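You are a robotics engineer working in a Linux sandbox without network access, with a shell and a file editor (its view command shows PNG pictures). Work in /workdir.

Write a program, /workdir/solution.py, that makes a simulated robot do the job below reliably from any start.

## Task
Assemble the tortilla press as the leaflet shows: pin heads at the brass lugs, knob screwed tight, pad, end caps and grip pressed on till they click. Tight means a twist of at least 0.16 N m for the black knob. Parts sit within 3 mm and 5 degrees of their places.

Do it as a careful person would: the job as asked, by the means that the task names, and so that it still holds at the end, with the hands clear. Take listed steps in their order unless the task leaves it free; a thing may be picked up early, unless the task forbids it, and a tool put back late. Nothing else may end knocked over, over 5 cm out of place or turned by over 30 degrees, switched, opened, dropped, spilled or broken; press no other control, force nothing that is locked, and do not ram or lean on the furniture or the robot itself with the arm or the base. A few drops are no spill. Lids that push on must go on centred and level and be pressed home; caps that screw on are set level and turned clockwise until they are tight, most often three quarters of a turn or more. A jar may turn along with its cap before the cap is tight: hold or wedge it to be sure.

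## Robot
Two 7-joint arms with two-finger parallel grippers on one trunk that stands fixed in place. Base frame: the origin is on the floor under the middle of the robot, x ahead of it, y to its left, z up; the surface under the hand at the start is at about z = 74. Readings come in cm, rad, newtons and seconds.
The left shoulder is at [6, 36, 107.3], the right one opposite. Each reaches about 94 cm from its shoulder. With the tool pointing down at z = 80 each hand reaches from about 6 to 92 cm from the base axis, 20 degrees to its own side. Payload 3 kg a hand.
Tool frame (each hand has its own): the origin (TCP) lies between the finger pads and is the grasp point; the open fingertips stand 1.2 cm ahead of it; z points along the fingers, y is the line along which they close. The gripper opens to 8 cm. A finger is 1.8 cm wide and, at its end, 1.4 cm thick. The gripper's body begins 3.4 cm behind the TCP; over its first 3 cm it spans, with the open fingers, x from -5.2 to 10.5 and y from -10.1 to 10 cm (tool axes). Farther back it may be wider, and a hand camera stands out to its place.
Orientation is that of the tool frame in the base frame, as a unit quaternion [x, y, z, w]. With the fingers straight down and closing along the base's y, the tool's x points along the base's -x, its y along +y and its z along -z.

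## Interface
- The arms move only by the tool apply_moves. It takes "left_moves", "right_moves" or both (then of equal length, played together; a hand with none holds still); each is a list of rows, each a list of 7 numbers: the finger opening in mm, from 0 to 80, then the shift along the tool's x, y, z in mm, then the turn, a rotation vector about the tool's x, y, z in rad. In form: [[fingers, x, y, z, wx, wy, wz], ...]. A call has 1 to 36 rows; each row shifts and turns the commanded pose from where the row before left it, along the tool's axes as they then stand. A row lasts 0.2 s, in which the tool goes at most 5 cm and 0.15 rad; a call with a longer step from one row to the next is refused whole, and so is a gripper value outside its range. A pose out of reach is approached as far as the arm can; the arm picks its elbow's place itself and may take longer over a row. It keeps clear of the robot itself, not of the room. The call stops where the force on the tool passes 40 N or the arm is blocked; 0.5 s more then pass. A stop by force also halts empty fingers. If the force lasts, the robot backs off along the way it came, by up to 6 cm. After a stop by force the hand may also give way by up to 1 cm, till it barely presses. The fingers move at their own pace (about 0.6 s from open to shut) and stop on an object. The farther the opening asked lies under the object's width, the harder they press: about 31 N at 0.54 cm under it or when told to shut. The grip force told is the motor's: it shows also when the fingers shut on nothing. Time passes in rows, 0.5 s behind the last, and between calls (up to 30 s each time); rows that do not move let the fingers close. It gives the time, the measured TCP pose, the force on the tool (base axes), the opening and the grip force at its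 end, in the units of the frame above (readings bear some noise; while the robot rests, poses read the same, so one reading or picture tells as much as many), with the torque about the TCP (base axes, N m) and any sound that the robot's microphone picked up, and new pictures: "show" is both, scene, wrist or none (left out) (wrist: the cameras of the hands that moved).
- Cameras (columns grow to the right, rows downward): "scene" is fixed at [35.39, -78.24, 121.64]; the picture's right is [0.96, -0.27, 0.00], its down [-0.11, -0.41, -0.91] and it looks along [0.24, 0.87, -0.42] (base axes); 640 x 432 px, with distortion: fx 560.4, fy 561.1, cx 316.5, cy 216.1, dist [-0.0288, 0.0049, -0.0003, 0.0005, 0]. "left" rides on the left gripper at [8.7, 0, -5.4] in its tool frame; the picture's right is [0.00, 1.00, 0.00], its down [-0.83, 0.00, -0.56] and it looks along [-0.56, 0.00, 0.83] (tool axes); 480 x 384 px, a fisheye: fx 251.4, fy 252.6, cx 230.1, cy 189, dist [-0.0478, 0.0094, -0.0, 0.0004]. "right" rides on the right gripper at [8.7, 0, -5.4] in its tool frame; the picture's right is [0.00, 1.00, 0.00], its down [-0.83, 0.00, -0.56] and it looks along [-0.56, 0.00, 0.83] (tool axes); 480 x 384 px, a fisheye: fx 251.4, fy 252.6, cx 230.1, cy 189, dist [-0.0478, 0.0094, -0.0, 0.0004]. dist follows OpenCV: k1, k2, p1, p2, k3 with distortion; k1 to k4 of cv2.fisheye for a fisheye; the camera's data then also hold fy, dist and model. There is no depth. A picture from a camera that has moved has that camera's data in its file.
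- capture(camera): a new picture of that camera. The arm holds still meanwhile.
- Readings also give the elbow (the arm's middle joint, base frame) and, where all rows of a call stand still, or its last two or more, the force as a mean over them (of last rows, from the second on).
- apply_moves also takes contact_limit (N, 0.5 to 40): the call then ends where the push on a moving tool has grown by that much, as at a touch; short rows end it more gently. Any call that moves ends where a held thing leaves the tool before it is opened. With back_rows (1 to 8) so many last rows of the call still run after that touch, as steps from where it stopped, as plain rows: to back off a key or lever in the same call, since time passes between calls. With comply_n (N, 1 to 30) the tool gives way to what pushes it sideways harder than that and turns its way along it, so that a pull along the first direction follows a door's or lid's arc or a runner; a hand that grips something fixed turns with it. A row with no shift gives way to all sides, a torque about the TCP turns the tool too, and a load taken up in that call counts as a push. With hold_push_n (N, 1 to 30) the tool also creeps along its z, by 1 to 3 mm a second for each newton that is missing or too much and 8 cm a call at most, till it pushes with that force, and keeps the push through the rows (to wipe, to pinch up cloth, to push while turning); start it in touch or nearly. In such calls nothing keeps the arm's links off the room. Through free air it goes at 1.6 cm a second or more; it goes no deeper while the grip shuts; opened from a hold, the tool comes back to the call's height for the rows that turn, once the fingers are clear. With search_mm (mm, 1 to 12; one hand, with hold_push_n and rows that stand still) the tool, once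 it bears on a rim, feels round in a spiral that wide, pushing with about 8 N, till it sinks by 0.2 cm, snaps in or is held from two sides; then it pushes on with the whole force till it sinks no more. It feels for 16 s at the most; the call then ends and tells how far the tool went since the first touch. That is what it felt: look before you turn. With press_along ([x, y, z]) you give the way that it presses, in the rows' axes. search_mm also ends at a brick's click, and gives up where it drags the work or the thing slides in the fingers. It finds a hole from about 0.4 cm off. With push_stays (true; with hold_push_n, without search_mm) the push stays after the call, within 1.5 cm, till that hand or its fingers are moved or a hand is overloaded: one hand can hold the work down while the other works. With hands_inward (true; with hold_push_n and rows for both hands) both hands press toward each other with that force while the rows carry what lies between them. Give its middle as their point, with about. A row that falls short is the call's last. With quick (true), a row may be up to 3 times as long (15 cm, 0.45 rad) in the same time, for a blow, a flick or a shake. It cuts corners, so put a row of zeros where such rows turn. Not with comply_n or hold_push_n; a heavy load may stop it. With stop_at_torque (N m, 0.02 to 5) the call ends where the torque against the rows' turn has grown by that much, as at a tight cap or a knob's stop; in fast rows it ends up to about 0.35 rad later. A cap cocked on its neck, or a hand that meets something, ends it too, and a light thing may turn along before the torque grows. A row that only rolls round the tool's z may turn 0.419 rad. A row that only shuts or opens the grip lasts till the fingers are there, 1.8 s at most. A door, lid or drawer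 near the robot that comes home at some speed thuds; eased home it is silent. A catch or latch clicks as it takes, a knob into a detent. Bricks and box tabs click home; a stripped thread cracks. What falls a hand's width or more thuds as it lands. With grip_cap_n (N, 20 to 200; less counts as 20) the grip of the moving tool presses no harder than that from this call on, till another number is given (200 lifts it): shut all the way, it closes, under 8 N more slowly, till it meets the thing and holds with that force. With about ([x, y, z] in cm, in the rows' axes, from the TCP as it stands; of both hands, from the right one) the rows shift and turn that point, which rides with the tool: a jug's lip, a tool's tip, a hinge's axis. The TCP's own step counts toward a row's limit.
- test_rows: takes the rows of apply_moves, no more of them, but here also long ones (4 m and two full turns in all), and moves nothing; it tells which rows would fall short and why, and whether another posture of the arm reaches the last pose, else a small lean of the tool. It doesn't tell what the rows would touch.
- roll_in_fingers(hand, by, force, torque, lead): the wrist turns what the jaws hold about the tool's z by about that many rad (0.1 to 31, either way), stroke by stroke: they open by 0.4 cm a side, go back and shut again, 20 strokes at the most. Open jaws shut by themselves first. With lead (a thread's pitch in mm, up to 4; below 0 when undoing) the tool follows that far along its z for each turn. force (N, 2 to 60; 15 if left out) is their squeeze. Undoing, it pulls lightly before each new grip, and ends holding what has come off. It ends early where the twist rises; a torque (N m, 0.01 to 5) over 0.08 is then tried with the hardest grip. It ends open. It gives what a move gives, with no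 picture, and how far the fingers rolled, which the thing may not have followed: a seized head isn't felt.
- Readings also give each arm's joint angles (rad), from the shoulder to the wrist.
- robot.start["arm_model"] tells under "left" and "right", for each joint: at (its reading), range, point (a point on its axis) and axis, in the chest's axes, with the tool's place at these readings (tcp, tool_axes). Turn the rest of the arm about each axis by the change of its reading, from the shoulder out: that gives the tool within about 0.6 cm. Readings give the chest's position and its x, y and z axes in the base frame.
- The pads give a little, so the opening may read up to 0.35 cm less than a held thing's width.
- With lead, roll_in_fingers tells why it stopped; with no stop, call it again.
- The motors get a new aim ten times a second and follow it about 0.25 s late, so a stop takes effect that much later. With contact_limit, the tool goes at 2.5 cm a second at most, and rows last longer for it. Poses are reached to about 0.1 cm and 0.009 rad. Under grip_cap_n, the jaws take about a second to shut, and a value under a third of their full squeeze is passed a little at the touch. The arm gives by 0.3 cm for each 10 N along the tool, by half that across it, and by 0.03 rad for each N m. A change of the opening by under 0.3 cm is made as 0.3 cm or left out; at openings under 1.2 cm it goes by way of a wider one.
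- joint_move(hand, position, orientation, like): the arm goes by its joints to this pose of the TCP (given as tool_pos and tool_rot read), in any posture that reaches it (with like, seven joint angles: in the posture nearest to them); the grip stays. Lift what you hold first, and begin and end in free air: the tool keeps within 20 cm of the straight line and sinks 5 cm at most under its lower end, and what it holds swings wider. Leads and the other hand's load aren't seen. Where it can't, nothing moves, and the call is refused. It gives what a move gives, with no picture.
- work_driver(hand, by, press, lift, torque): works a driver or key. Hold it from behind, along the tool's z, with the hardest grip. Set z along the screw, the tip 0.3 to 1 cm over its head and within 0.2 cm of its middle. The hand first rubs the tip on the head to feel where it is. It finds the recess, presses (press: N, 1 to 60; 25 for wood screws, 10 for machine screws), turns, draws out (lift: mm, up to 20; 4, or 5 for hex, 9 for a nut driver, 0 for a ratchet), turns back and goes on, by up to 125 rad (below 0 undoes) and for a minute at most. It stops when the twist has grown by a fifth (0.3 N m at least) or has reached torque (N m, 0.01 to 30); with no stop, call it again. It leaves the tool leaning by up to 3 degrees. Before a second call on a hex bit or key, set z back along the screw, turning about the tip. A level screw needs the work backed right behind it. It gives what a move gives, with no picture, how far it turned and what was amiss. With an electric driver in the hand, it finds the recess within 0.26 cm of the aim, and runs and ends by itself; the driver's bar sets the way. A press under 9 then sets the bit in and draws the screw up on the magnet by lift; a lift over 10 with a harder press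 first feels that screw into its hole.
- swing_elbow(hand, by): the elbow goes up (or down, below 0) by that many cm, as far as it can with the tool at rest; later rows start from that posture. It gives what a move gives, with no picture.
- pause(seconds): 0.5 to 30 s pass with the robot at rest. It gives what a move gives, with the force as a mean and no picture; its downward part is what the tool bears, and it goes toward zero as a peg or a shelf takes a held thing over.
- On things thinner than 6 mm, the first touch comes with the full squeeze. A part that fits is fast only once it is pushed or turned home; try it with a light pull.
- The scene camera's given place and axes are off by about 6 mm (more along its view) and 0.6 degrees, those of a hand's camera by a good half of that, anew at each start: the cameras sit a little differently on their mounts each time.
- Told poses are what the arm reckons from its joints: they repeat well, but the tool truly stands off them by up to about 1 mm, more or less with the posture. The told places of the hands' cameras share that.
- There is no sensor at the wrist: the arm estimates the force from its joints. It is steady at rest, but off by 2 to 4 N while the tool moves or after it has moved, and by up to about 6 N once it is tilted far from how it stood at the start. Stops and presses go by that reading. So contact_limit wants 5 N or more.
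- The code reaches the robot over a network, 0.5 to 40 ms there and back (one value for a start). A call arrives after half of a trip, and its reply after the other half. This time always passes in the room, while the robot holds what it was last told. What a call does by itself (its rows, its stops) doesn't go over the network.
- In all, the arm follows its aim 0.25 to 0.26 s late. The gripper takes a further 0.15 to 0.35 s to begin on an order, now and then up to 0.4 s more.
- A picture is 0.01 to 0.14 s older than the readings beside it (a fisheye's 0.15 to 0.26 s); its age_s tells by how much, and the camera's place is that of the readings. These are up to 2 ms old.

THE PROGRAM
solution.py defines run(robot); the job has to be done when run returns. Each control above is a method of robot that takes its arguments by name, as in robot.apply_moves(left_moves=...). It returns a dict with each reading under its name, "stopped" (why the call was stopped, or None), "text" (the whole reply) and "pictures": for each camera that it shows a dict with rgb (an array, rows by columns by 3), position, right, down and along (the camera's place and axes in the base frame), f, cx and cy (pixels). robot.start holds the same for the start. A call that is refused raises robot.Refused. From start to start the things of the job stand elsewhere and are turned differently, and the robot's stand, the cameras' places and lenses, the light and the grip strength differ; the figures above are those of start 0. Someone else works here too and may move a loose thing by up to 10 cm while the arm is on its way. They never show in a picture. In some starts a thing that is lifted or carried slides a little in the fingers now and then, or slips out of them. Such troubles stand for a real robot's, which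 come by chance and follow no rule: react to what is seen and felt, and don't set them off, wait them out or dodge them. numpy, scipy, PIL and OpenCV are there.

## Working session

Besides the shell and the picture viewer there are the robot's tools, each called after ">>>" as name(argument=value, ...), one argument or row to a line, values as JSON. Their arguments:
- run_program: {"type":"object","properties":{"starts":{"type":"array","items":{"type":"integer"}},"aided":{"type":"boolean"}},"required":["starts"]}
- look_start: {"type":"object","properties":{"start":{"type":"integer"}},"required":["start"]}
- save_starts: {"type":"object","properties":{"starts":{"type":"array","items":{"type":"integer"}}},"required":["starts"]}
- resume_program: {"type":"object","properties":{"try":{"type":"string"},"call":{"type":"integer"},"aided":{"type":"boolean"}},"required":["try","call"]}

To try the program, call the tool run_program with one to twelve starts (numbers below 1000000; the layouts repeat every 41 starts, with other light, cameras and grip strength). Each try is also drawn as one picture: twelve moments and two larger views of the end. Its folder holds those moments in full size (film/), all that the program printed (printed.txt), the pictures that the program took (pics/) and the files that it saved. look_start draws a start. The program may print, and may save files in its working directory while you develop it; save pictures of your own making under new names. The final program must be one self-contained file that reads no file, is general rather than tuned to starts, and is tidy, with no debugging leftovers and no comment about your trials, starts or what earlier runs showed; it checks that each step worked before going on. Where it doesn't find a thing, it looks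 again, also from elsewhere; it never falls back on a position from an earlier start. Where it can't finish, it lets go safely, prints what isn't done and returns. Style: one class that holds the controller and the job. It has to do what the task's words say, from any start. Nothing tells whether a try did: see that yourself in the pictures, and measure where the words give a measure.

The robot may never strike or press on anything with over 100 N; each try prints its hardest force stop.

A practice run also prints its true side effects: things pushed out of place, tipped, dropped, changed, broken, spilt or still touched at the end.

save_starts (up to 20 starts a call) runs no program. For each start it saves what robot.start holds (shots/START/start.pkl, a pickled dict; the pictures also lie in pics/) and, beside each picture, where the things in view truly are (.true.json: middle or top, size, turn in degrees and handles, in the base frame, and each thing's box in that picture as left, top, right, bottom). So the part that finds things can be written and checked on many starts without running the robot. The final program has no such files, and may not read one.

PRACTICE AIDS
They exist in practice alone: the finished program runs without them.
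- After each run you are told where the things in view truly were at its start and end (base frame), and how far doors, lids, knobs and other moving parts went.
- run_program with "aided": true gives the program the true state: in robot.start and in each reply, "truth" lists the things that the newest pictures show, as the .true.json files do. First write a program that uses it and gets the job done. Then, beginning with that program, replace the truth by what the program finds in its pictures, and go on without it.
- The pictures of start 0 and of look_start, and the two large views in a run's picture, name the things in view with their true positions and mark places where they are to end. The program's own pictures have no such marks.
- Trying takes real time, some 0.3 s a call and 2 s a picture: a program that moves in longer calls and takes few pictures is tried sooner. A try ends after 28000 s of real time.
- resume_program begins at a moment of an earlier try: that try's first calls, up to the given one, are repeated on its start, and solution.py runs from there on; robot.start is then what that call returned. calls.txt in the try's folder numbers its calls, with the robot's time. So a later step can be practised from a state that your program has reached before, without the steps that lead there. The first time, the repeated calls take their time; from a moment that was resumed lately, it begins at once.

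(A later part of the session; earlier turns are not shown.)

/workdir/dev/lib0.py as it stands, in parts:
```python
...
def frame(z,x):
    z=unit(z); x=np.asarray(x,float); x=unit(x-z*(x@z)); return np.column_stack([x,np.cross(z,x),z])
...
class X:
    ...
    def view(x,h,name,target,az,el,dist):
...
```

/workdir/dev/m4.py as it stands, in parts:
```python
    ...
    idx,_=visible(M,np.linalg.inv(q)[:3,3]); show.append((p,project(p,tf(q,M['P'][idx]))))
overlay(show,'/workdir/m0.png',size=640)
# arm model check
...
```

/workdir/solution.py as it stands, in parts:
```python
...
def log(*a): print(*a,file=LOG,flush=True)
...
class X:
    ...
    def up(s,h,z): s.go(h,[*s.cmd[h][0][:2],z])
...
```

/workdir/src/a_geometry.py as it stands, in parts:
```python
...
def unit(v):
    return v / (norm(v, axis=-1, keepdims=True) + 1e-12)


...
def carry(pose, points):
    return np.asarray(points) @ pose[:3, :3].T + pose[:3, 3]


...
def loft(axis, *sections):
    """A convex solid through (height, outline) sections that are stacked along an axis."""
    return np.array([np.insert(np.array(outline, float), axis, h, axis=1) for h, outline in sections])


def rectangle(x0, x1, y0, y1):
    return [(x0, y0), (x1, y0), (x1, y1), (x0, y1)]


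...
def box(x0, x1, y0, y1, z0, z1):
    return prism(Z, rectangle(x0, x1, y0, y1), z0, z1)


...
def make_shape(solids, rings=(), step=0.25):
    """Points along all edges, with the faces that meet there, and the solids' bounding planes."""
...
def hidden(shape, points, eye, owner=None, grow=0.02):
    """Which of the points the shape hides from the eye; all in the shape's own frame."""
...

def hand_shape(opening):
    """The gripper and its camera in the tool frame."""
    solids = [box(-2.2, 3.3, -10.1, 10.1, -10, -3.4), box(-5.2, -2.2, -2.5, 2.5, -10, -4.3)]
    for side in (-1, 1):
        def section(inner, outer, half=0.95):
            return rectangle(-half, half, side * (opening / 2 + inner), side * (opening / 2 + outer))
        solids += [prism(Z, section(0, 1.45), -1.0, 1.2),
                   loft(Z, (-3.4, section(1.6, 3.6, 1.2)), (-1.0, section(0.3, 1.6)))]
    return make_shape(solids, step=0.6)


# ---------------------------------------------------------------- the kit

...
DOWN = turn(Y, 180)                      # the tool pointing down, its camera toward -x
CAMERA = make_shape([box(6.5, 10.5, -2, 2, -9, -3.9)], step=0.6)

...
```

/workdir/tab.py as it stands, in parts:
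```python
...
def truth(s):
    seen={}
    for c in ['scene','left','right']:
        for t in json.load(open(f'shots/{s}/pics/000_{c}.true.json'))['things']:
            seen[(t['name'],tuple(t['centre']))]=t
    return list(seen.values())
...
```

```bash
cd /workdir; cat dev/vis.py; cat dev/measure.py; cat tab.py; cat dev/lib1.py
```

```text
import numpy as np, cv2, pickle
from scipy.spatial.transform import Rotation as Rot
def unit(v):
    v=np.asarray(v,float); return v/np.linalg.norm(v,axis=-1,keepdims=True)
def rot(v): return Rot.from_rotvec(v).as_matrix()
def pose(p=(0,0,0),R=None):
    T=np.eye(4); T[:3,3]=p
    if R is not None: T[:3,:3]=R
    return T
def yawR(d): return rot([0,0,np.radians(d)])
def tf(T,P): return P@T[:3,:3].T+T[:3,3]
def circle(r,n=32,c=(0,0),ph=0.):
    a=ph+np.arange(n)*2*np.pi/n
    return np.column_stack([c[0]+r*np.cos(a),c[1]+r*np.sin(a)])
def lift(o,axis,h): return np.insert(np.asarray(o,float),axis,h,axis=1)
def prism(o,axis,a,b): return np.array([lift(o,axis,a),lift(o,axis,b)])
def box(x0,x1,y0,y1,z0,z1): return prism([(x0,y0),(x1,y0),(x1,y1),(x0,y1)],2,z0,z1)
def lathe(prof,axis,n=32,c=(0,0)): return np.array([lift(circle(r,n,c),axis,h) for h,r in prof])
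def lug(x,w,z0,zc,y0,y1):
    a=np.linspace(0,np.pi,13)
    return prism([(x-w,z0),(x+w,z0)]+[(x+w*np.cos(t),zc+w*np.sin(t)) for t in a],1,y0,y1)
def hole(axis,h,c,r,sgn):
    n=np.zeros(3); n[axis]=sgn
    return (lift(circle(r,16,c),axis,h),n)
def build(solids,holes=(),step=0.25,like=None):
    """sample points on the edges of convex lofts"""
    A=[];B=[];N1=[];N2=[];S=[];planes=[];sid=[]
    for k,s in enumerate(solids):
        m,n,_=s.shape; c=s.reshape(-1,3).mean(0); nx=np.roll(s,-1,1)
        side=unit(np.cross(nx[1:]-s[:-1],s[1:]-nx[:-1])); mid=(s[:-1]+nx[1:])/2
        side*=np.sign(((mid-c)*side).sum(-1))[...,None]
        ax=unit(s[-1].mean(0)-s[0].mean(0))
        F=np.concatenate([np.tile(-ax,(1,n,1)),side,np.tile(ax,(1,n,1))])
        A+=[s.reshape(-1,3),s[:-1].reshape(-1,3)];B+=[nx.reshape(-1,3),s[1:].reshape(-1,3)]
        N1+=[F[:-1].reshape(-1,3),side.reshape(-1,3)];N2+=[F[1:].reshape(-1,3),np.roll(side,1,1).reshape(-1,3)]
        S.append(np.full((2*m-1)*n,k))
        pn=np.vstack([-ax,ax,side.reshape(-1,3)]); pp=np.vstack([s[0,0],s[-1,0],mid.reshape(-1,3)])
        planes.append((pn,(pn*pp).sum(1)))
    for ring,nrm in holes:
        A.append(ring+nrm*.03);B.append(np.roll(ring,-1,0)+nrm*.03);N1.append(np.tile(nrm,(len(ring),1)));N2.append(N1[-1]);S.append(np.full(len(ring),-1))
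    A,B,N1,N2,S=map(np.concatenate,(A,B,N1,N2,S))
    if like is None:
        cnt=np.maximum(1,np.round(np.linalg.norm(B-A,axis=1)/step)).astype(int)
        e=np.repeat(np.arange(len(A)),cnt); t=np.concatenate([(np.arange(c)+.5)/c for c in cnt])
    else: e,t=like['e'],like['t']
    sharp=((N1*N2).sum(1)<0.8)|(S<0)
    return dict(e=e,t=t,P=A[e]+(B-A)[e]*t[:,None],D=unit(B-A)[e],N1=N1[e],N2=N2[e],sharp=sharp[e],S=S[e],planes=planes,solids=solids)
def hidden(M,P,eye,own=None,grow=0.02):
    h=np.zeros(len(P),bool); V=eye-P
    for k,(n,d) in enumerate(M['planes']):
        num=d+grow-P@n.T; den=V@n.T; den[np.abs(den)<1e-9]=1e-9; t=num/den
        hit=np.maximum(np.where(den<0,t,-9).max(1),0)<np.minimum(np.where(den>0,t,9).min(1),1)
        h|=hit if own is None else hit&(own!=k)
    return h
def visible(M,eye):
    V=unit(eye-M['P']); a=(V*M['N1']).sum(1); b=(V*M['N2']).sum(1)
    sil=a*b<0; idx=np.flatnonzero(sil|(M['sharp']&(np.minimum(a,b)>0.15)))
    idx=idx[~hidden(M,M['P'][idx],eye,M['S'][idx])]
    return idx,sil[idx]
def project(pic,Pc):
    r=np.hypot(Pc[...,0],Pc[...,1])+1e-9; th=np.arctan2(r,Pc[...,2]); t2=th*th; k=pic['dist']
    s=th*(1+t2*(k[0]+t2*(k[1]+t2*(k[2]+t2*k[3]))))/r
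    return np.stack([pic['f']*s*Pc[...,0]+pic['cx'],pic['fy']*s*Pc[...,1]+pic['cy']],-1)
def campose(pic): return pose(pic['position'],np.column_stack([pic['right'],pic['down'],pic['along']]))
def prep(pic):
    im=np.sqrt(pic['rgb'].astype(np.float32)+8)*16
    return cv2.GaussianBlur(im,(0,0),0.6)
def search(im,uv,n,R,sig=None):
    s=np.arange(-R-1,R+1.01,0.5); t=np.column_stack([-n[:,1],n[:,0]]); prof=0
    for o in (-1,0,1):
        q=(uv[:,None]+o*t[:,None]+s[None,:,None]*n[:,None]).astype(np.float32)
        prof=prof+cv2.remap(im,q[...,0],q[...,1],cv2.INTER_CUBIC)/3
    g=prof[:,2:]-prof[:,:-2]; s=s[1:-1]; g=np.linalg.norm(g,axis=2)
    pk=(g[:,1:-1]>=g[:,:-2])&(g[:,1:-1]>g[:,2:])
    sc=pk*np.sqrt(g[:,1:-1])*np.exp(-.5*(s[1:-1]/(sig or R*.7))**2)
    j=sc.argmax(1)+1; i=np.arange(len(uv)); a,b,c=g[i,j-1],g[i,j],g[i,j+1]
    off=s[j]+.25*(a-c)/np.minimum(a-2*b+c,-1e-6)
    return off,np.where(sc.max(1)>0,b,0)
import sys,inspect,glob,os
sys.path.insert(0,'/workdir/dev')
from vis import *
import shapes
def load(d,n):
    x=pickle.load(open(f'{d}/{n}.pkl','rb')); p=x['pic']; p['im']=prep(p); p['name']=n; p['C']=campose(p); return p
def delta(v): return pose(v[:3],rot(v[3:]))
def overlay(items,out,cols=3,size=640):
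    tiles=[]
    for pic,uv in items:
        ok=(uv[:,0]>0)&(uv[:,0]<480)&(uv[:,1]>0)&(uv[:,1]<384); uv=uv[ok]
        c=(uv.min(0)+uv.max(0))/2; k=size/((uv.max(0)-uv.min(0)).max()+16)
        A=np.array([[-k,0,size/2+k*c[0]],[0,-k,size*.4+k*c[1]]])
        g=(255*(pic['rgb']/255.)**.7).astype(np.uint8)
        t=cv2.warpAffine(g,A,(size,int(size*.8)),flags=cv2.INTER_CUBIC)
        for u in uv@A[:,:2].T+A[:,2]: cv2.circle(t,(int(round(u[0])),int(round(u[1]))),1,(0,255,0),-1)
        cv2.putText(t,pic.get('name',''),(3,14),0,.5,(255,255,0)); tiles.append(t)
    while len(tiles)%cols: tiles.append(tiles[0]*0)
    cv2.imwrite(out,np.vstack([np.hstack(tiles[i:i+cols]) for i in range(0,len(tiles),cols)])[...,::-1])
def measure(fn,T0,pics,hands,cal,free,fixcal=False,zfree=False,over={},sched=(8,8,6,6,4,4,3,3,2,2,2),viewsig=.04):
    par={k:v.default for k,v in inspect.signature(fn).parameters.items()}; par.update(over)
    names=list(par) if free=='all' else [k for k in par if k not in free[1:]] if free and free[0]=='-' else free
    nv=len(pics); x=np.zeros(3+12+len(names)+3*nv+1); x[3:15]=np.concatenate([cal['left'],cal['right']]); x[15:15+len(names)]=[par[k] for k in names]; x0=x.copy()
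    sig=np.array([1,1,.1]+([1e-4]*12 if fixcal else [.3]*3+[.006]*3+[.3]*3+[.006]*3)+[.15]*len(names)+[viewsig]*3*nv+[.3 if zfree else 1e-4])
    def state(x,like=None):
        M=build(*fn(**{**par,**dict(zip(names,x[15:]))}),like=like)
        T=pose(T0[:3,3]+[x[0],x[1],x[-1]],rot([0,0,x[2]])@T0[:3,:3])
        return M,T,[np.linalg.inv(pose(x[15+len(names)+3*i:][:3])@p['C']@delta(x[3:9] if h=='left' else x[9:15]))@T for i,(p,h) in enumerate(zip(pics,hands))]
    for it,R in enumerate(sched):
        M,T,Q=state(x); obs=[]
        for p,q in zip(pics,Q):
            idx,sil=visible(M,np.linalg.inv(q)[:3,3]); Pc=tf(q,M['P'][idx]); uv=project(p,Pc)
            t=unit(project(p,Pc+.01*M['D'][idx]@q[:3,:3].T)-uv); n=np.column_stack([-t[:,1],t[:,0]])
            off,g=search(p['im'],uv,n,R)
            ok=(g>5)&(uv[:,0]>15)&(uv[:,0]<465)&(uv[:,1]>10)&(uv[:,1]<325)&~((uv[:,1]>262)&(np.abs(uv[:,0]-230)>75))
            obs.append((idx[ok],n[ok],(uv+off[:,None]*n)[ok],np.minimum(g[ok]/15,1)*np.where(sil[ok],1,.5),uv))
        def res(x):
            M2,T,Q=state(x,M)
            return np.concatenate([((project(p,tf(q,M2['P'][o[0]]))-o[2])*o[1]).sum(1) for p,q,o in zip(pics,Q,obs)])
        r=res(x); J=np.column_stack([(res(x+1e-4*e)-r)/1e-4 for e in np.eye(len(x))]); w0=np.concatenate([o[3] for o in obs]); dx=np.zeros(len(x))
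        s=sig.copy()
        if it<2: s[15:15+len(names)]=.003
        for _ in range(5):
            w=w0/(1+((r+J@dx)/(R*.25))**2)/4
            H=J.T@(J*w[:,None])+np.diag(1/s**2); dx=-np.linalg.solve(H,J.T@(w*r)+(x-x0)/s**2)
        x+=dx
    sd=np.sqrt(np.diag(np.linalg.inv(H)))
    M,T,Q=state(x)
    print(fn.__name__,'pos',T[:3,3].round(2),'dyaw %.2f'%np.degrees(x[2]),'med res %.2f'%np.median(np.abs(r)),'viewshift %.3f'%x[15+len(names):].std())
    if not fixcal: print(' cal',x[3:15].round(3))
    print(' ',', '.join('%s=%.2f'%(k,v)+('?' if e>.05 else '') for k,v,e in zip(names,x[15:],sd[15:])))
    return {'left':x[3:9],'right':x[9:15]},[(p,o[4]) for p,o in zip(pics,obs)]
import json,glob,pickle,sys
def truth(s):
    seen={}
    for c in ['scene','left','right']:
        for t in json.load(open(f'shots/{s}/pics/000_{c}.true.json'))['things']:
            seen[(t['name'],tuple(t['centre']))]=t
    return list(seen.values())
if __name__=='__main__':
  for s in range(0,43):
    T=truth(s)
    def f(n,z=False):
        for t in T:
            if t['name']==n: return '%3.0f %3.0f %4.0f'%(t['centre'][0],t['centre'][1],t['yaw'])+((' t%d z%.1f'%(t['tilt'],t['foot_top_z'][0])) if z else '')
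        return '?'
    print(s,'B',f('bamboo prep board'),'|base',f('press base'),'|lid',f('press lid'),'|pad',f('white pad',1),'|knob',f('black knob',1),'|lf',f('leaflet'))
import numpy as np, pickle, json, re
from scipy.spatial.transform import Rotation as Rot
from PIL import Image
LOG=open('log.txt','w')
def log(*a): print(*a,file=LOG,flush=True)
def rot(v): return Rot.from_rotvec(v).as_matrix()
def yawR(d): return rot([0,0,np.radians(d)])
def down(yaw): return yawR(yaw)@np.diag([-1.,1,-1])
class X:
    def __init__(s,robot):
        s.r=robot; s.last=robot.start; s.open={h:(80 if robot.start[h+'_finger_force']<5 and robot.start[h+'_opening']>7.9 else 0 if robot.start[h+'_finger_force']>5 else robot.start[h+'_opening']*10) for h in('left','right')}
        s.cmd={h:s.pose(h) for h in('left','right')}
    def pose(s,h):
        return np.array(s.last[h+'_tool_pos']),Rot.from_quat(s.last[h+'_tool_rot']).as_matrix()
    def note(s):
        for l in s.last['text'].split('\n'):
            if not re.match(r'(left_|right_|clock|chest|left joints|right joints|stops so|hardest)',l): log('    >>',l[:110])
    def call(s,h,rows,**kw):
        s.last=s.r.apply_moves(**{h+'_moves':rows},**kw); s.note()
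    def go(s,h,p,R=None,step=4.,turn=0.13,op=None,tag=None,**kw):
        p=np.array(p,float); p0,R0=s.cmd[h]
        if R is None: R=R0
        if op is not None: s.open[h]=op
        rv=Rot.from_matrix(R0.T@R).as_rotvec()
        n=int(max(1,np.ceil(np.linalg.norm(p-p0)/step),np.ceil(np.linalg.norm(rv)/turn)))
        rows=[[float(v) for v in [s.open[h],*((R0@rot(rv*i/n)).T@(p-p0)/n*10),*(rv/n)]] for i in range(n)]
        s.cmd[h]=(p,R)
        for i in range(0,len(rows),36):
            s.call(h,rows[i:i+36],**kw)
            if s.last['stopped']: s.cmd[h]=s.pose(h); break
        q,Q=s.pose(h)
        if tag: log(tag,'at',np.round(q,2),'err',np.round(q-p,2),'F',s.last[h+'_contact_force'])
        return s.last
    def up(s,h,z): s.go(h,[*s.cmd[h][0][:2],z])
    def over(s,h,p,R,z=88,op=None):
        if s.cmd[h][0][2]<z: s.up(h,z)
        s.go(h,[p[0],p[1],z],R,op=op); s.go(h,p,R,step=2)
    def grip(s,h,op,**kw):
        s.open[h]=op
        s.call(h,[[op,0,0,0,0,0,0]]*3,**kw)
        log('grip',op,s.last[h+'_opening'])
    def snap(s,cam,name):
        s.last=s.r.pause(seconds=0.5)
        r=s.r.capture(camera=cam); p=r['pictures'][cam]
        pickle.dump({'pic':p,'truth':r.get('truth'),'read':{k:v for k,v in s.last.items() if k not in('pictures','truth')}},open(name+'.pkl','wb'))
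        Image.fromarray(p['rgb']).save(name+'.png')
        s.truth=r.get('truth')
    def T(s,n,near=None,fresh=None,quiet=False):
        t=[t for t in (s.truth if fresh else s.r.start['truth']) if t['name']==n]
        if not t: log('not seen',n); return None,None
        t=t[0] if near is None else min(t,key=lambda t:np.linalg.norm(np.array(t['centre'])-near))
        (quiet or log(n,t['centre'],t['yaw'],t['tilt'])); return np.array(t['centre']),t['yaw']+90
```

```bash
cd /workdir; python3 tab.py; ls runs runs/006_start0 runs/007_start32 runs/016_start38 runs/012_start38| head -150; python3 -c "
from tab import truth
for t in truth(0): print({k:v for k,v in t.items() if k!='box'})
"
```

```text
0 B  66   5  -89 |base  71   4   93 |lid  70  34  127 |pad  50  16 -135 t0 z75.4 |knob  48  30 -171 t0 z75.4 |lf  98  13  -89
1 B  67   7  -92 |base  74   6   78 |lid  74  33  -83 |pad  57  28  129 t0 z75.4 |knob  46  45   77 t90 z73.7 |lf ?
2 B  71  10  -90 |base  59   7   -1 |lid  75  41  -26 |pad  54  23  -17 t0 z75.4 |knob  57  36  -71 t0 z75.4 |lf ?
3 B  61  -6  -89 |base  63  -6  -89 |lid  64  14  -93 |pad  47   2  -39 t0 z75.4 |knob  47  21   94 t0 z75.4 |lf ?
4 B  66   7  -91 |base  68   7  -91 |lid  74  33  129 |pad  52  20   -5 t0 z75.4 |knob  58  53    1 t90 z73.6 |lf 101  10  -98
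5 B  66  -5  -90 |base  71  -2  111 |lid  73  22   95 |pad  46  10 -178 t90 z74.0 |knob  54  21   54 t0 z75.4 |lf ?
6 B  65  -7  -90 |base  70  -7 -104 |lid  76  15  -88 |pad  53   1 -167 t0 z75.4 |knob  51  32   38 t0 z75.4 |lf ?
7 B  51 -13  -90 |base  43 -11   -9 |lid  54  22   98 |pad  31   9 -167 t90 z74.0 |knob  40  15  -80 t0 z75.4 |lf  84 -13  -90
8 B  66  -7  -88 |base  73  -6 -103 |lid  64  21 -177 |pad  54   2   32 t0 z75.4 |knob  49  23   23 t0 z75.4 |lf ?
9 B  55   8  -91 |base  57   8  -91 |lid  61  30   76 |pad  39  28   50 t0 z75.4 |knob  45  46 -143 t0 z75.4 |lf  90  14  -95
10 B  66  -3  -90 |base  68  -3  -90 |lid  76  20   12 |pad  49   6  -46 t0 z75.4 |knob  49  35  -34 t0 z75.4 |lf ?
11 B  57   8  -89 |base  60  10  -83 |lid  63  38  147 |pad  43  29  120 t0 z75.4 |knob  39  37  145 t0 z75.4 |lf ?
12 B  67  -1  -92 |base  61  -0 -100 |lid  74  25 -104 |pad  56  14  -92 t0 z75.4 |knob  48  26  -93 t90 z73.6 |lf ?
13 B  61  -4  -89 |base  55  -5 -110 |lid  65  24   12 |pad  46  12 -163 t0 z75.4 |knob  46  33  -54 t0 z75.4 |lf ?
14 B  66   5  -89 |base  68   6  -89 |lid  74  35 -157 |pad  50  23 -108 t0 z75.4 |knob  57  45   50 t0 z75.4 |lf ?
15 B  70  12  -90 |base  73  16 -177 |lid  73  44    7 |pad  55  32  -47 t0 z75.4 |knob  53  44 -147 t0 z75.4 |lf ?
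16 B  51  -8  -89 |base  55  -3 -174 |lid  57  24  -68 |pad  34   2   67 t0 z75.4 |knob  41  28   78 t0 z75.4 |lf ?
17 B  66   5  -90 |base  68   5  -90 |lid  74  30  -75 |pad  50  26   58 t0 z75.4 |knob  50  39 -172 t0 z75.4 |lf ?
18 B  57   5  -90 |base  57  10  103 |lid  62  38   28 |pad  40  20   46 t0 z75.4 |knob  47  32   66 t0 z75.4 |lf  88  13  -88
19 B  60  -3  -90 |base  64  -2 -101 |lid  62  32   92 |pad  44   1  -72 t0 z75.4 |knob  46  26   84 t0 z75.4 |lf ?
20 B  72   4  -92 |base  80   1   88 |lid  78  32 -167 |pad  53  18    3 t90 z74.0 |knob  56  28 -170 t0 z75.4 |lf ?
21 B  61  -1  -88 |base  65   2   90 |lid  67  32  101 |pad  47  15   62 t0 z75.4 |knob  46  36  -13 t0 z75.4 |lf  96   4  -86
22 B  65  -4  -90 |base  74  -6   78 |lid  63  23   83 |pad  51   7  176 t0 z75.4 |knob  48  36   50 t0 z75.4 |lf ?
23 B  61  -2  -89 |base  63  -2  -89 |lid  66  25 -163 |pad  45  16   96 t0 z75.4 |knob  45  32  117 t0 z75.4 |lf  96   7  -94
24 B  60   9  -90 |base  66  12   40 |lid  64  41   95 |pad  44  23  -15 t0 z75.4 |knob  43  44 -156 t0 z75.4 |lf ?
25 B  65   6  -90 |base  67   6  -90 |lid  74  32  -63 |pad  51  27  -77 t0 z75.4 |knob  57  37 -114 t0 z75.4 |lf ?
26 B  62   4  -91 |base  64   2   87 |lid  68  28  -79 |pad  48  17  -81 t0 z75.4 |knob  54  42 -102 t0 z75.4 |lf ?
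27 B  60  -3  -90 |base  62  -3  -90 |lid  65  29 -167 |pad  47  18  168 t0 z75.4 |knob  46  37   55 t0 z75.4 |lf ?
28 B  62   0  -92 |base  64   0  -92 |lid  68  27 -120 |pad  48   8   24 t0 z75.4 |knob  47  38  121 t0 z75.4 |lf ?
29 B  60   1  -90 |base  56  -0  102 |lid  68  24   60 |pad  44  17  116 t0 z75.4 |knob  43  41  104 t0 z75.4 |lf ?
30 B  56   6  -89 |base  53   7   94 |lid  63  37  -13 |pad  41  20  118 t0 z75.4 |knob  42  44   99 t0 z75.4 |lf ?
31 B  66  -6  -90 |base  68  -6  -90 |lid  70  17  -20 |pad  50  13  -90 t0 z75.4 |knob  55  30 -164 t0 z75.4 |lf  99  -8  -89
32 B  50  -3  -90 |base  59  -5   86 |lid  52  29  -23 |pad  36   7  -23 t0 z75.4 |knob  35  34 -171 t0 z75.4 |lf  84   0  -89
33 B  67  -5  -92 |base  73  -1  160 |lid  76  26  169 |pad  52  15  -86 t0 z75.4 |knob  56  42  178 t90 z73.8 |lf ?
34 B  57  12  -91 |base  54  11  -77 |lid  57  40  -86 |pad  41  25   55 t0 z75.4 |knob  41  37 -171 t0 z75.4 |lf  87  18  -89
35 B  67  -9  -89 |base  69  -9  -89 |lid  73  15 -171 |pad  50  11  -25 t0 z75.4 |knob  54  36 -161 t90 z73.6 |lf ?
36 B  66   4  -90 |base  58   2  -99 |lid  74  25   79 |pad  50  15 -160 t0 z75.4 |knob  58  32  -20 t0 z75.4 |lf ?
37 B  56   3  -91 |base  61   7  100 |lid  64  35  131 |pad  44   8  116 t0 z75.4 |knob  41  28   31 t0 z75.4 |lf  92   2  -98
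38 B  57  -6  -89 |base  59  -6  -89 |lid  64  22   60 |pad  44  -3  119 t0 z75.4 |knob  42  27   28 t0 z75.4 |lf ?
39 B  67   9  -90 |base  62   6  -96 |lid  65  37    5 |pad  51  24   18 t0 z75.4 |knob  51  36 -173 t0 z75.4 |lf ?
40 B  67  14  -90 |base  70  15 -178 |lid  71  44   30 |pad  51  22  -68 t0 z75.4 |knob  49  39  -49 t0 z75.4 |lf ?
41 B  66   5  -89 |base  71   4   93 |lid  70  34  127 |pad  50  16 -135 t0 z75.4 |knob  48  30 -171 t0 z75.4 |lf ?
42 B  67   7  -92 |base  74   6   78 |lid  74  33  -83 |pad  57  28  129 t0 z75.4 |knob  46  45   77 t90 z73.7 |lf ?
runs:
002_start1
005_start0
006_start0
007_start32
008_start38
009_start38
010_start38
011_start38
012_start38
013_start38
014_start38
015_start38
016_start38
017_start38
018_start22
018_start35
019_start9

runs/006_start0:
base_side.pkl
base_side.png
base_top.pkl
base_top.png
calls.txt
cap_-90_35.pkl
cap_-90_35.png
cap_0_35.pkl
cap_0_35.png
cap_0_88.pkl
cap_0_88.png
cap_90_35.pkl
cap_90_35.png
film
film.png
grip_0_35.pkl
grip_0_35.png
grip_0_88.pkl
grip_0_88.png
grip_60_35.pkl
grip_60_35.png
knob_0.pkl
knob_0.png
knob_top.pkl
knob_top.png
levA_0_88.pkl
levA_0_88.png
levA_80_35.pkl
levA_80_35.png
levB_0_88.pkl
levB_0_88.png
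levB_80_35.pkl
levB_80_35.png
lid_-60.pkl
lid_-60.png
lid_0.pkl
lid_0.png
lid_60.pkl
lid_60.png
lid_top.pkl
lid_top.png
pad_-60.pkl
pad_-60.png
pad_0.pkl
pad_0.png
pad_60.pkl
pad_60.png
pics
pin_-60_35.pkl
pin_-60_35.png
pin_0_35.pkl
pin_0_35.png
pin_0_88.pkl
pin_0_88.png
pin_60_35.pkl
pin_60_35.png
pin_90_35.pkl
pin_90_35.png
printed.txt
short_-40.pkl
short_-40.png
short_-80.pkl
short_-80.png
short_40.pkl
short_40.png
short_80.pkl
short_80.png
solution.py
tall_-40.pkl
tall_-40.png
tall_-80.pkl
tall_-80.png
tall_40.pkl
tall_40.png
tall_80.pkl
tall_80.png

runs/007_start32:
Lbase_side.pkl
Lbase_side.png
Lbase_top.pkl
Lbase_top.png
Lfar_-45.pkl
Lfar_-45.png
Lfar_-90.pkl
Lfar_-90.png
Lfar_10.pkl
Lfar_10.png
Lnear_-45.pkl
Lnear_-45.png
Lnear_-90.pkl
Lnear_-90.png
Lnear_10.pkl
Lnear_10.png
Rbase_side.pkl
Rbase_side.png
Rbase_top.pkl
Rbase_top.png
Rfar_-10.pkl
Rfar_-10.png
Rfar_45.pkl
Rfar_45.png
Rfar_90.pkl
Rfar_90.png
Rnear_-10.pkl
Rnear_-10.png
Rnear_45.pkl
Rnear_45.png
Rnear_90.pkl
Rnear_90.png
calls.txt
cap_-90_35.pkl
cap_-90_35.png
cap_0_35.pkl
cap_0_35.png
cap_0_75.pkl
cap_0_75.png
cap_90_30.pkl
cap_90_30.png
film
film.png
fing_20_0.pkl
fing_20_0.png
fing_20_1.pkl
fing_20_1.png
fing_80_0.pkl
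fing_80_0.png
fing_80_1.pkl
fing_80_1.png
grip_0_35.pkl
{'name': 'press base', 'centre': [70.8, 3.6, 79.3], 'size': [17.0, 23.2, 7.8], 'yaw': 93.0, 'tilt': 0, 'foot_top_z': [75.4, 83.2]}
{'name': 'press lid', 'centre': [69.6, 34.0, 76.9], 'size': [17.0, 20.0, 3.0], 'yaw': 127.0, 'tilt': 0, 'foot_top_z': [75.4, 78.4]}
{'name': 'press lever', 'centre': [66.6, -30.2, 76.2], 'size': [1.6, 1.6, 22.8], 'yaw': -89.0, 'tilt': 90, 'foot_top_z': [75.4, 77.0]}
{'name': 'steel pin', 'centre': [53.3, -16.1, 77.0], 'size': [1.8, 1.8, 6.9], 'yaw': -179.0, 'tilt': 90, 'foot_top_z': [75.9, 78.1]}
{'name': 'steel pin', 'centre': [59.8, -16.0, 77.0], 'size': [1.8, 1.8, 6.9], 'yaw': -179.0, 'tilt': 90, 'foot_top_z': [75.9, 78.1]}
{'name': 'white pad', 'centre': [50.3, 15.8, 76.3], 'size': [2.3, 3.0, 1.8], 'yaw': -135.0, 'tilt': 0, 'foot_top_z': [75.4, 77.2]}
{'name': 'black knob', 'centre': [48.4, 29.5, 76.8], 'size': [3.2, 3.2, 2.8], 'yaw': -171.0, 'tilt': 0, 'foot_top_z': [75.4, 78.2]}
{'name': 'wooden grip', 'centre': [73.2, -23.1, 76.7], 'size': [2.6, 2.6, 8.5], 'yaw': -89.0, 'tilt': 90, 'foot_top_z': [75.4, 78.0]}
{'name': 'black end cap', 'centre': [68.8, -9.7, 76.2], 'size': [1.6, 1.8, 1.8], 'yaw': 90.0, 'tilt': 90, 'foot_top_z': [75.4, 77.0]}
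{'name': 'black end cap', 'centre': [74.8, -15.1, 76.2], 'size': [1.6, 1.8, 1.8], 'yaw': 90.0, 'tilt': 90, 'foot_top_z': [75.4, 77.0]}
{'name': 'bamboo prep board', 'centre': [65.5, 5.3, 75.5], 'size': [82.0, 36.0, 3.1], 'yaw': -89.0, 'tilt': 0, 'foot_top_z': [74.0, 77.1]}
{'name': 'leaflet', 'centre': [98.1, 13.4, 87.3], 'size': [42.0, 19.3, 26.5], 'yaw': -89.0, 'tilt': 0, 'foot_top_z': [74.0, 100.5]}
```

View /workdir/start0/pics/000_left.png

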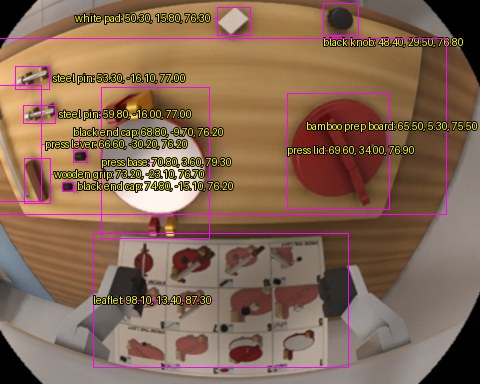

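View /workdir/shots/0/pics/000_right.png

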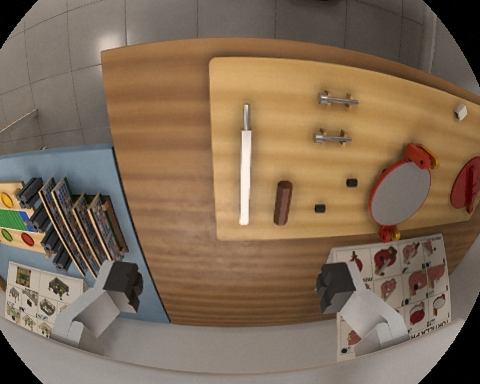

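```bash
cd /workdir; cat > src/b_seeing.py <<'EOF'


# ---------------------------------------------------------------- seeing

def make_view(picture, mount, screens):
    """A hand camera's picture, ready for measuring. mount corrects the camera's told pose, and screens
    are the (shape, pose) pairs that stand in its way."""
    rgb = picture["rgb"].astype(np.float32)
    red, green, blue = cv2.split(np.log(cv2.GaussianBlur(rgb, (0, 0), 0.8) + 6))
    told = np.eye(4)
    told[:3] = np.column_stack([picture[key] for key in ("right", "down", "along", "position")])
    return SimpleNamespace(
        camera=told @ mount, focal=np.array([picture["f"], picture["fy"]]), bend=[*picture["dist"][::-1], 1],
        centre=np.array([picture["cx"], picture["cy"]]), tints=cv2.merge([green, red - green, green - blue]),
        tones=cv2.GaussianBlur(np.sqrt(rgb + 8) * 16, (0, 0), 0.6), screens=list(screens), flows={})


def project(view, pose, points):
    """The pixels of points that are given in the frame pose."""
    points = carry(inv(view.camera) @ pose, points)
    radius = np.hypot(points[..., :1], points[..., 1:2]) + 1e-9
    angle = np.arctan2(radius, points[..., 2:])
    return points[..., :2] * angle * np.polyval(view.bend, angle ** 2) / radius * view.focal + view.centre


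def in_frame(view, pixels):
    offset = pixels - view.centre
    return ((norm(offset, axis=-1) < 232) & (offset[..., 1] < 132) & (pixels.min(-1) > 5)
            & (pixels[..., 0] < view.tones.shape[1] - 6))


def sample(image, pixels, how=cv2.INTER_LINEAR):
    return cv2.remap(image, pixels.astype(np.float32), None, how)


def cover(view, bodies, margin):
    """A mask of the pixels that the placed shapes take up."""
    mask = np.zeros(view.tones.shape[:2], np.uint8)
    for shape, pose in bodies:
        pixels = project(view, pose, shape.points).clip(-2000, 2000).astype(np.int32)
        for solid in range(len(shape.planes)):
            cv2.fillConvexPoly(mask, cv2.convexHull(pixels[shape.owner == solid]), 1)
    return cv2.dilate(mask, np.ones((2 * margin + 1,) * 2, np.uint8))


def outline(view, shape, pose, others=()):
    """The edge points of a placed shape that a view shows, with their pixels, normals and weights."""
    eye = carry(inv(pose), view.camera[:3, 3])
    ray = unit(eye - shape.points)
    front, back = (ray * shape.front).sum(1), (ray * shape.back).sum(1)
    rim = front * back < 0
    index = np.flatnonzero(rim | (shape.crease & (np.minimum(front, back) > 0.15)))
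    index = index[in_frame(view, project(view, pose, shape.points[index]))]
    index = index[~hidden(shape, shape.points[index], eye, shape.owner[index])]
    for other, other_pose in [*view.screens, *others]:
        relative = inv(other_pose) @ pose
        index = index[~hidden(other, carry(relative, shape.points[index]), carry(relative, eye), grow=0.06)]
    points = shape.points[index]
    pixels = project(view, pose, points)
    stroke = project(view, pose, points + shape.tangent[index] * shape.length[index, None]) - pixels
    return SimpleNamespace(points=points, pixels=pixels, normals=unit(stroke[:, ::-1] * [-1, 1]),
                           weights=norm(stroke, axis=1) * np.where(rim[index], 1, 0.5))
EOF
cat > mk.sh <<'EOF'
#!/bin/bash
# ./mk.sh        -> clean solution.py ;  ./mk.sh dev [tail] -> with recorder ; always refreshes dev/sol.py for offline use
cd /workdir
cat src/*.py > dev/sol.py
if [ "$1" = dev ]; then cat dev/sol.py dev/tail.py ${2:+dev/$2.py} > solution.py; elif [ "$1" = clean ]; then cp dev/sol.py solution.py; fi
EOF
chmod +x mk.sh; ./mk.sh lib
cat > dev/ut.py <<'EOF'
import sys,pickle,glob,time,json
sys.path.insert(0,'/workdir/dev'); sys.path.insert(0,'/workdir')
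from sol import *
np.set_printoptions(precision=2,suppress=True,linewidth=170)
def toolpose(r,h):
    T=np.eye(4); T[:3,3]=r[h+'_tool_pos']; T[:3,:3]=Rotation.from_quat(r[h+'_tool_rot']).as_matrix(); return T
def view_of(pic,r,mount=np.eye(4)):
    h=min(('left','right'),key=lambda h:norm(np.array(r[h+'_tool_pos'])-pic['position']))
    T=toolpose(r,h); v=make_view(pic,mount,[(hand_shape(r[h+'_opening']),T)]); v.rgb=pic['rgb']; v.hand=h; v.tool=T; v.opening=r[h+'_opening']; return v
def load(path):
    x=pickle.load(open(path if path.endswith('.pkl') else path+'.pkl','rb')); v=view_of(x['pic'],x['read']); v.truth=x['truth']; v.name=path.split('/')[-1]; return v
def start_views(s):
    r=pickle.load(open(f'/workdir/shots/{s}/start.pkl','rb')); vs=[view_of(r['pictures'][h],r) for h in('left','right')]
    for v in vs: v.name=f'{s}{v.hand[0]}'
    return vs
def tile(v,uvs,size=(480,384),crop=True,label='',pad=24,gamma=.7):
    cols=[(0,255,0),(255,0,255),(0,255,255),(255,255,0)]
    if not isinstance(uvs,list): uvs=[uvs]
    al=np.vstack(uvs[:1]) if uvs else np.zeros((0,2)); al=al[(al[:,0]>0)&(al[:,0]<480)&(al[:,1]>0)&(al[:,1]<384)]
    if crop and len(al)>1: c=(al.min(0)+al.max(0))/2; k=(np.array(size)/(al.max(0)-al.min(0)+pad)).min()
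    else: c=np.array([240,192]); k=size[0]/480
    A=np.array([[-k,0,size[0]/2+k*c[0]],[0,-k,size[1]/2+k*c[1]]])
    t=cv2.warpAffine((255*(v.rgb/255.)**gamma).astype(np.uint8),A,size,flags=cv2.INTER_CUBIC)
    for i,uv in enumerate(uvs):
        for u in uv@A[:,:2].T+A[:,2]:
            x,y=int(round(u[0])),int(round(u[1]))
            if 0<=x<size[0]-1 and 0<=y<size[1]-1: t[y:y+1+(k>2),x:x+1+(k>2)]=cols[i%4]
    cv2.putText(t,(getattr(v,'name','')+' '+label),(3,13),0,.42,(255,255,0)); return t
def sheet(tiles,cols,out='/workdir/m0.png'):
    tiles=list(tiles)
    while len(tiles)%cols: tiles.append(tiles[0]*0)
    cv2.imwrite(out,np.vstack([np.hstack(tiles[i:i+cols]) for i in range(0,len(tiles),cols)])[...,::-1])
EOF
ls runs/007_start32/fing*pkl runs/0{09,10,11,12,16}_start38/*.pkl
cat > dev/t1.py <<'EOF'
from ut import *
T=[]
for n in ['007_start32/fing_20_0','007_start32/fing_80_0','011_start38/pre_pin','011_start38/pre_cap']:
    try: v=load('/workdir/runs/'+n)
    except Exception as e: print(e); continue
    sh,p=v.screens[0]; v.screens=[]
    m=cover(v,[(sh,p)],0)
    e=np.argwhere(m!=cv2.erode(m,np.ones((3,3),np.uint8)))[:,::-1].astype(float)
    T.append(tile(v,[outline(v,sh,p).pixels,e],size=(720,576),crop=False))
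sheet(T,2)
EOF
cd dev; python3 t1.py
```

```text
runs/007_start32/fing_20_0.pkl
runs/007_start32/fing_20_1.pkl
runs/007_start32/fing_80_0.pkl
runs/007_start32/fing_80_1.pkl
runs/009_start38/cap_0.3.pkl
runs/009_start38/cap_0.6.pkl
runs/009_start38/cap_0.9.pkl
runs/009_start38/cap_1.2.pkl
runs/009_start38/cap_1.45.pkl
runs/009_start38/cap_done.pkl
runs/009_start38/cap_held.pkl
runs/009_start38/cap_pre.pkl
runs/009_start38/lid_done.pkl
runs/009_start38/lid_held.pkl
runs/009_start38/lid_pre.pkl
runs/009_start38/pin_done.pkl
runs/009_start38/pin_held.pkl
runs/009_start38/pin_pre.pkl
runs/010_start38/cap_on3.pkl
runs/010_start38/cap_on6.pkl
runs/010_start38/g.pkl
runs/010_start38/grip_done.pkl
runs/010_start38/grip_pre.pkl
runs/010_start38/knob_0.pkl
runs/010_start38/knob_1.pkl
runs/010_start38/knob_2.pkl
runs/010_start38/knob_3.pkl
runs/010_start38/knob_pre.pkl
runs/010_start38/knob_set.pkl
runs/010_start38/lever_done.pkl
runs/010_start38/lever_pre.pkl
runs/010_start38/lid_done.pkl
runs/010_start38/lid_held.pkl
runs/010_start38/lid_pre.pkl
runs/010_start38/look.pkl
runs/010_start38/pad_done.pkl
runs/010_start38/pad_pre.pkl
runs/010_start38/pin_done3.pkl
runs/010_start38/pin_done6.pkl
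runs/010_start38/pin_pre3.pkl
runs/010_start38/pin_pre6.pkl
runs/010_start38/sq3.pkl
runs/010_start38/sq6.pkl
runs/010_start38/sq_done3.pkl
runs/010_start38/sq_done6.pkl
runs/010_start38/sq_pre3.pkl
runs/010_start38/sq_pre6.pkl
runs/011_start38/cap_on3.pkl
runs/011_start38/cap_on6.pkl
runs/011_start38/grip_done.pkl
runs/011_start38/knob_0.pkl
runs/011_start38/knob_1.pkl
runs/011_start38/knob_2.pkl
runs/011_start38/knob_set.pkl
runs/011_start38/lever_done.pkl
runs/011_start38/lid_done.pkl
runs/011_start38/look.pkl
runs/011_start38/pad_done.pkl
runs/011_start38/pin_done3.pkl
runs/011_start38/pin_done6.pkl
runs/011_start38/pre_cap.pkl
runs/011_start38/pre_lid.pkl
runs/011_start38/pre_nob.pkl
runs/011_start38/pre_pad.pkl
runs/011_start38/pre_pin.pkl
runs/011_start38/pre_rip.pkl
runs/011_start38/pre_ver.pkl
runs/011_start38/sq3.pkl
runs/011_start38/sq6.pkl
runs/011_start38/sq_done3.pkl
runs/011_start38/sq_done6.pkl
runs/011_start38/sq_pre3.pkl
runs/011_start38/sq_pre6.pkl
runs/011_start38/tmp.pkl
runs/012_start38/cap_on6.pkl
runs/012_start38/knob_0.pkl
runs/012_start38/knob_1.pkl
runs/012_start38/knob_2.pkl
runs/012_start38/knob_set.pkl
runs/012_start38/lever_done.pkl
runs/012_start38/look.pkl
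runs/012_start38/pin_done6.pkl
runs/012_start38/pre_cap.pkl
runs/012_start38/pre_nob.pkl
runs/012_start38/pre_pin.pkl
runs/012_start38/pre_ver.pkl
runs/012_start38/tmp.pkl
runs/016_start38/cap_on6.pkl
runs/016_start38/lev.pkl
runs/016_start38/lever_done.pkl
runs/016_start38/look.pkl
runs/016_start38/pin_done6.pkl
runs/016_start38/pre_cap.pkl
runs/016_start38/pre_pin.pkl
runs/016_start38/pre_rip.pkl
runs/016_start38/pre_ver.pkl
runs/016_start38/sq6.pkl
runs/016_start38/sq_done6.pkl
runs/016_start38/sq_pre6.pkl
runs/016_start38/tmp.pkl
```

View /workdir/m0.png

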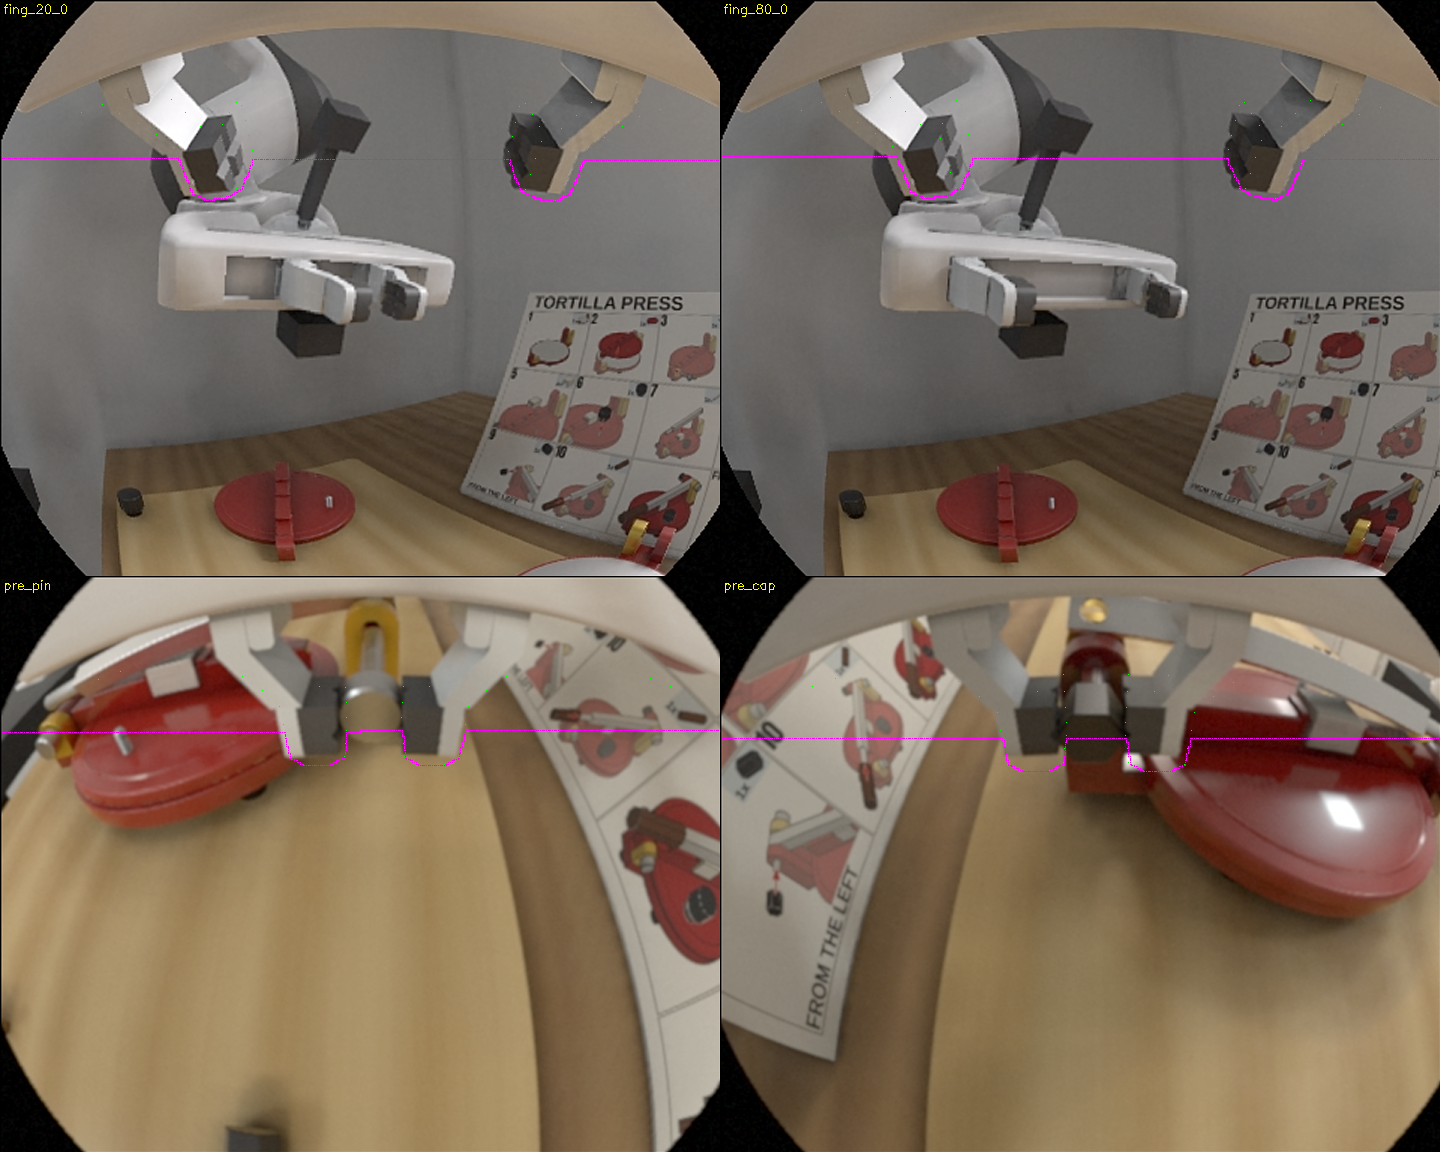

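```bash
cd /workdir; python3 - <<'EOF'
import re
s=open('src/a_geometry.py').read()
a=s.index('def hand_shape(opening):'); b=s.index('# ---------------------------------------------------------------- the kit')
s=s[:a]+'''def finger_shape(opening):
    """Both fingers in the tool frame."""
    def section(side, inner, outer):
        return rectangle(-0.92, 0.92, side * (opening / 2 + inner), side * (opening / 2 + outer))
    return make_shape([loft(Z, (low, section(side, *below)), (high, section(side, *above))) for side in (-1, 1)
                       for low, below, high, above in ((-0.8, (0, 1.6), 1.1, (0, 1.4)), (-2.2, (1.7, 3.3), -0.6, (0.3, 1.7)),
                                                       (-3.4, (1.7, 3.4), -2.2, (1.7, 3.3)))], step=0.6)


'''+s[b:]
s=s.replace('''CAMERA = make_shape([box(6.5, 10.5, -2, 2, -9, -3.9)], step=0.6)''','''PALM = make_shape([box(-2.2, 2.2, -10.1, 10.1, -10, -3.4), box(-5.2, -2.2, -2.5, 2.5, -10, -4.3),
                   box(6.5, 10.5, -2, 2, -9, -3.9)], step=0.6)''')
open('src/a_geometry.py','w').write(s)
s=open('src/b_seeing.py').read()
s=s.replace('''    return ((norm(offset, axis=-1) < 232) & (offset[..., 1] < 132) & (pixels.min(-1) > 5)
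            & (pixels[..., 0] < view.tones.shape[1] - 6))''','''    return ((norm(offset, axis=-1) < 232) & (offset[..., 1] < 168 - offset[..., 0] ** 2 / 1000)
            & (pixels.min(-1) > 5) & (pixels[..., 0] < view.tones.shape[1] - 6))''')
s=s.replace('''def in_frame(view, pixels):
''','''def in_frame(view, pixels):
    """Which pixels lie in the lens's circle and clear of the gripper's body."""
''')
open('src/b_seeing.py','w').write(s)
EOF
sed -i 's/hand_shape/finger_shape/' dev/ut.py; ./mk.sh lib
cat > dev/t1.py <<'EOF'
from ut import *
T=[]
for n in ['007_start32/fing_20_0','006_start0/lid_top','011_start38/pre_pin','011_start38/pre_cap','011_start38/pre_nob','016_start38/pre_rip']:
    try: v=load('/workdir/runs/'+n)
    except Exception as e: print(e); continue
    sh,p=v.screens[0]; v.screens=[]
    m=cover(v,[(sh,p)],0)|~in_frame(v,np.dstack(np.meshgrid(np.arange(480),np.arange(384))))
    m=m.astype(np.uint8)
    e=np.argwhere(m!=cv2.erode(m,np.ones((3,3),np.uint8)))[:,::-1].astype(float)
    T.append(tile(v,[e],size=(720,576),crop=False)[:300])
sheet(T,2)
EOF
cd dev; python3 t1.py
```

```text
(no output)
```

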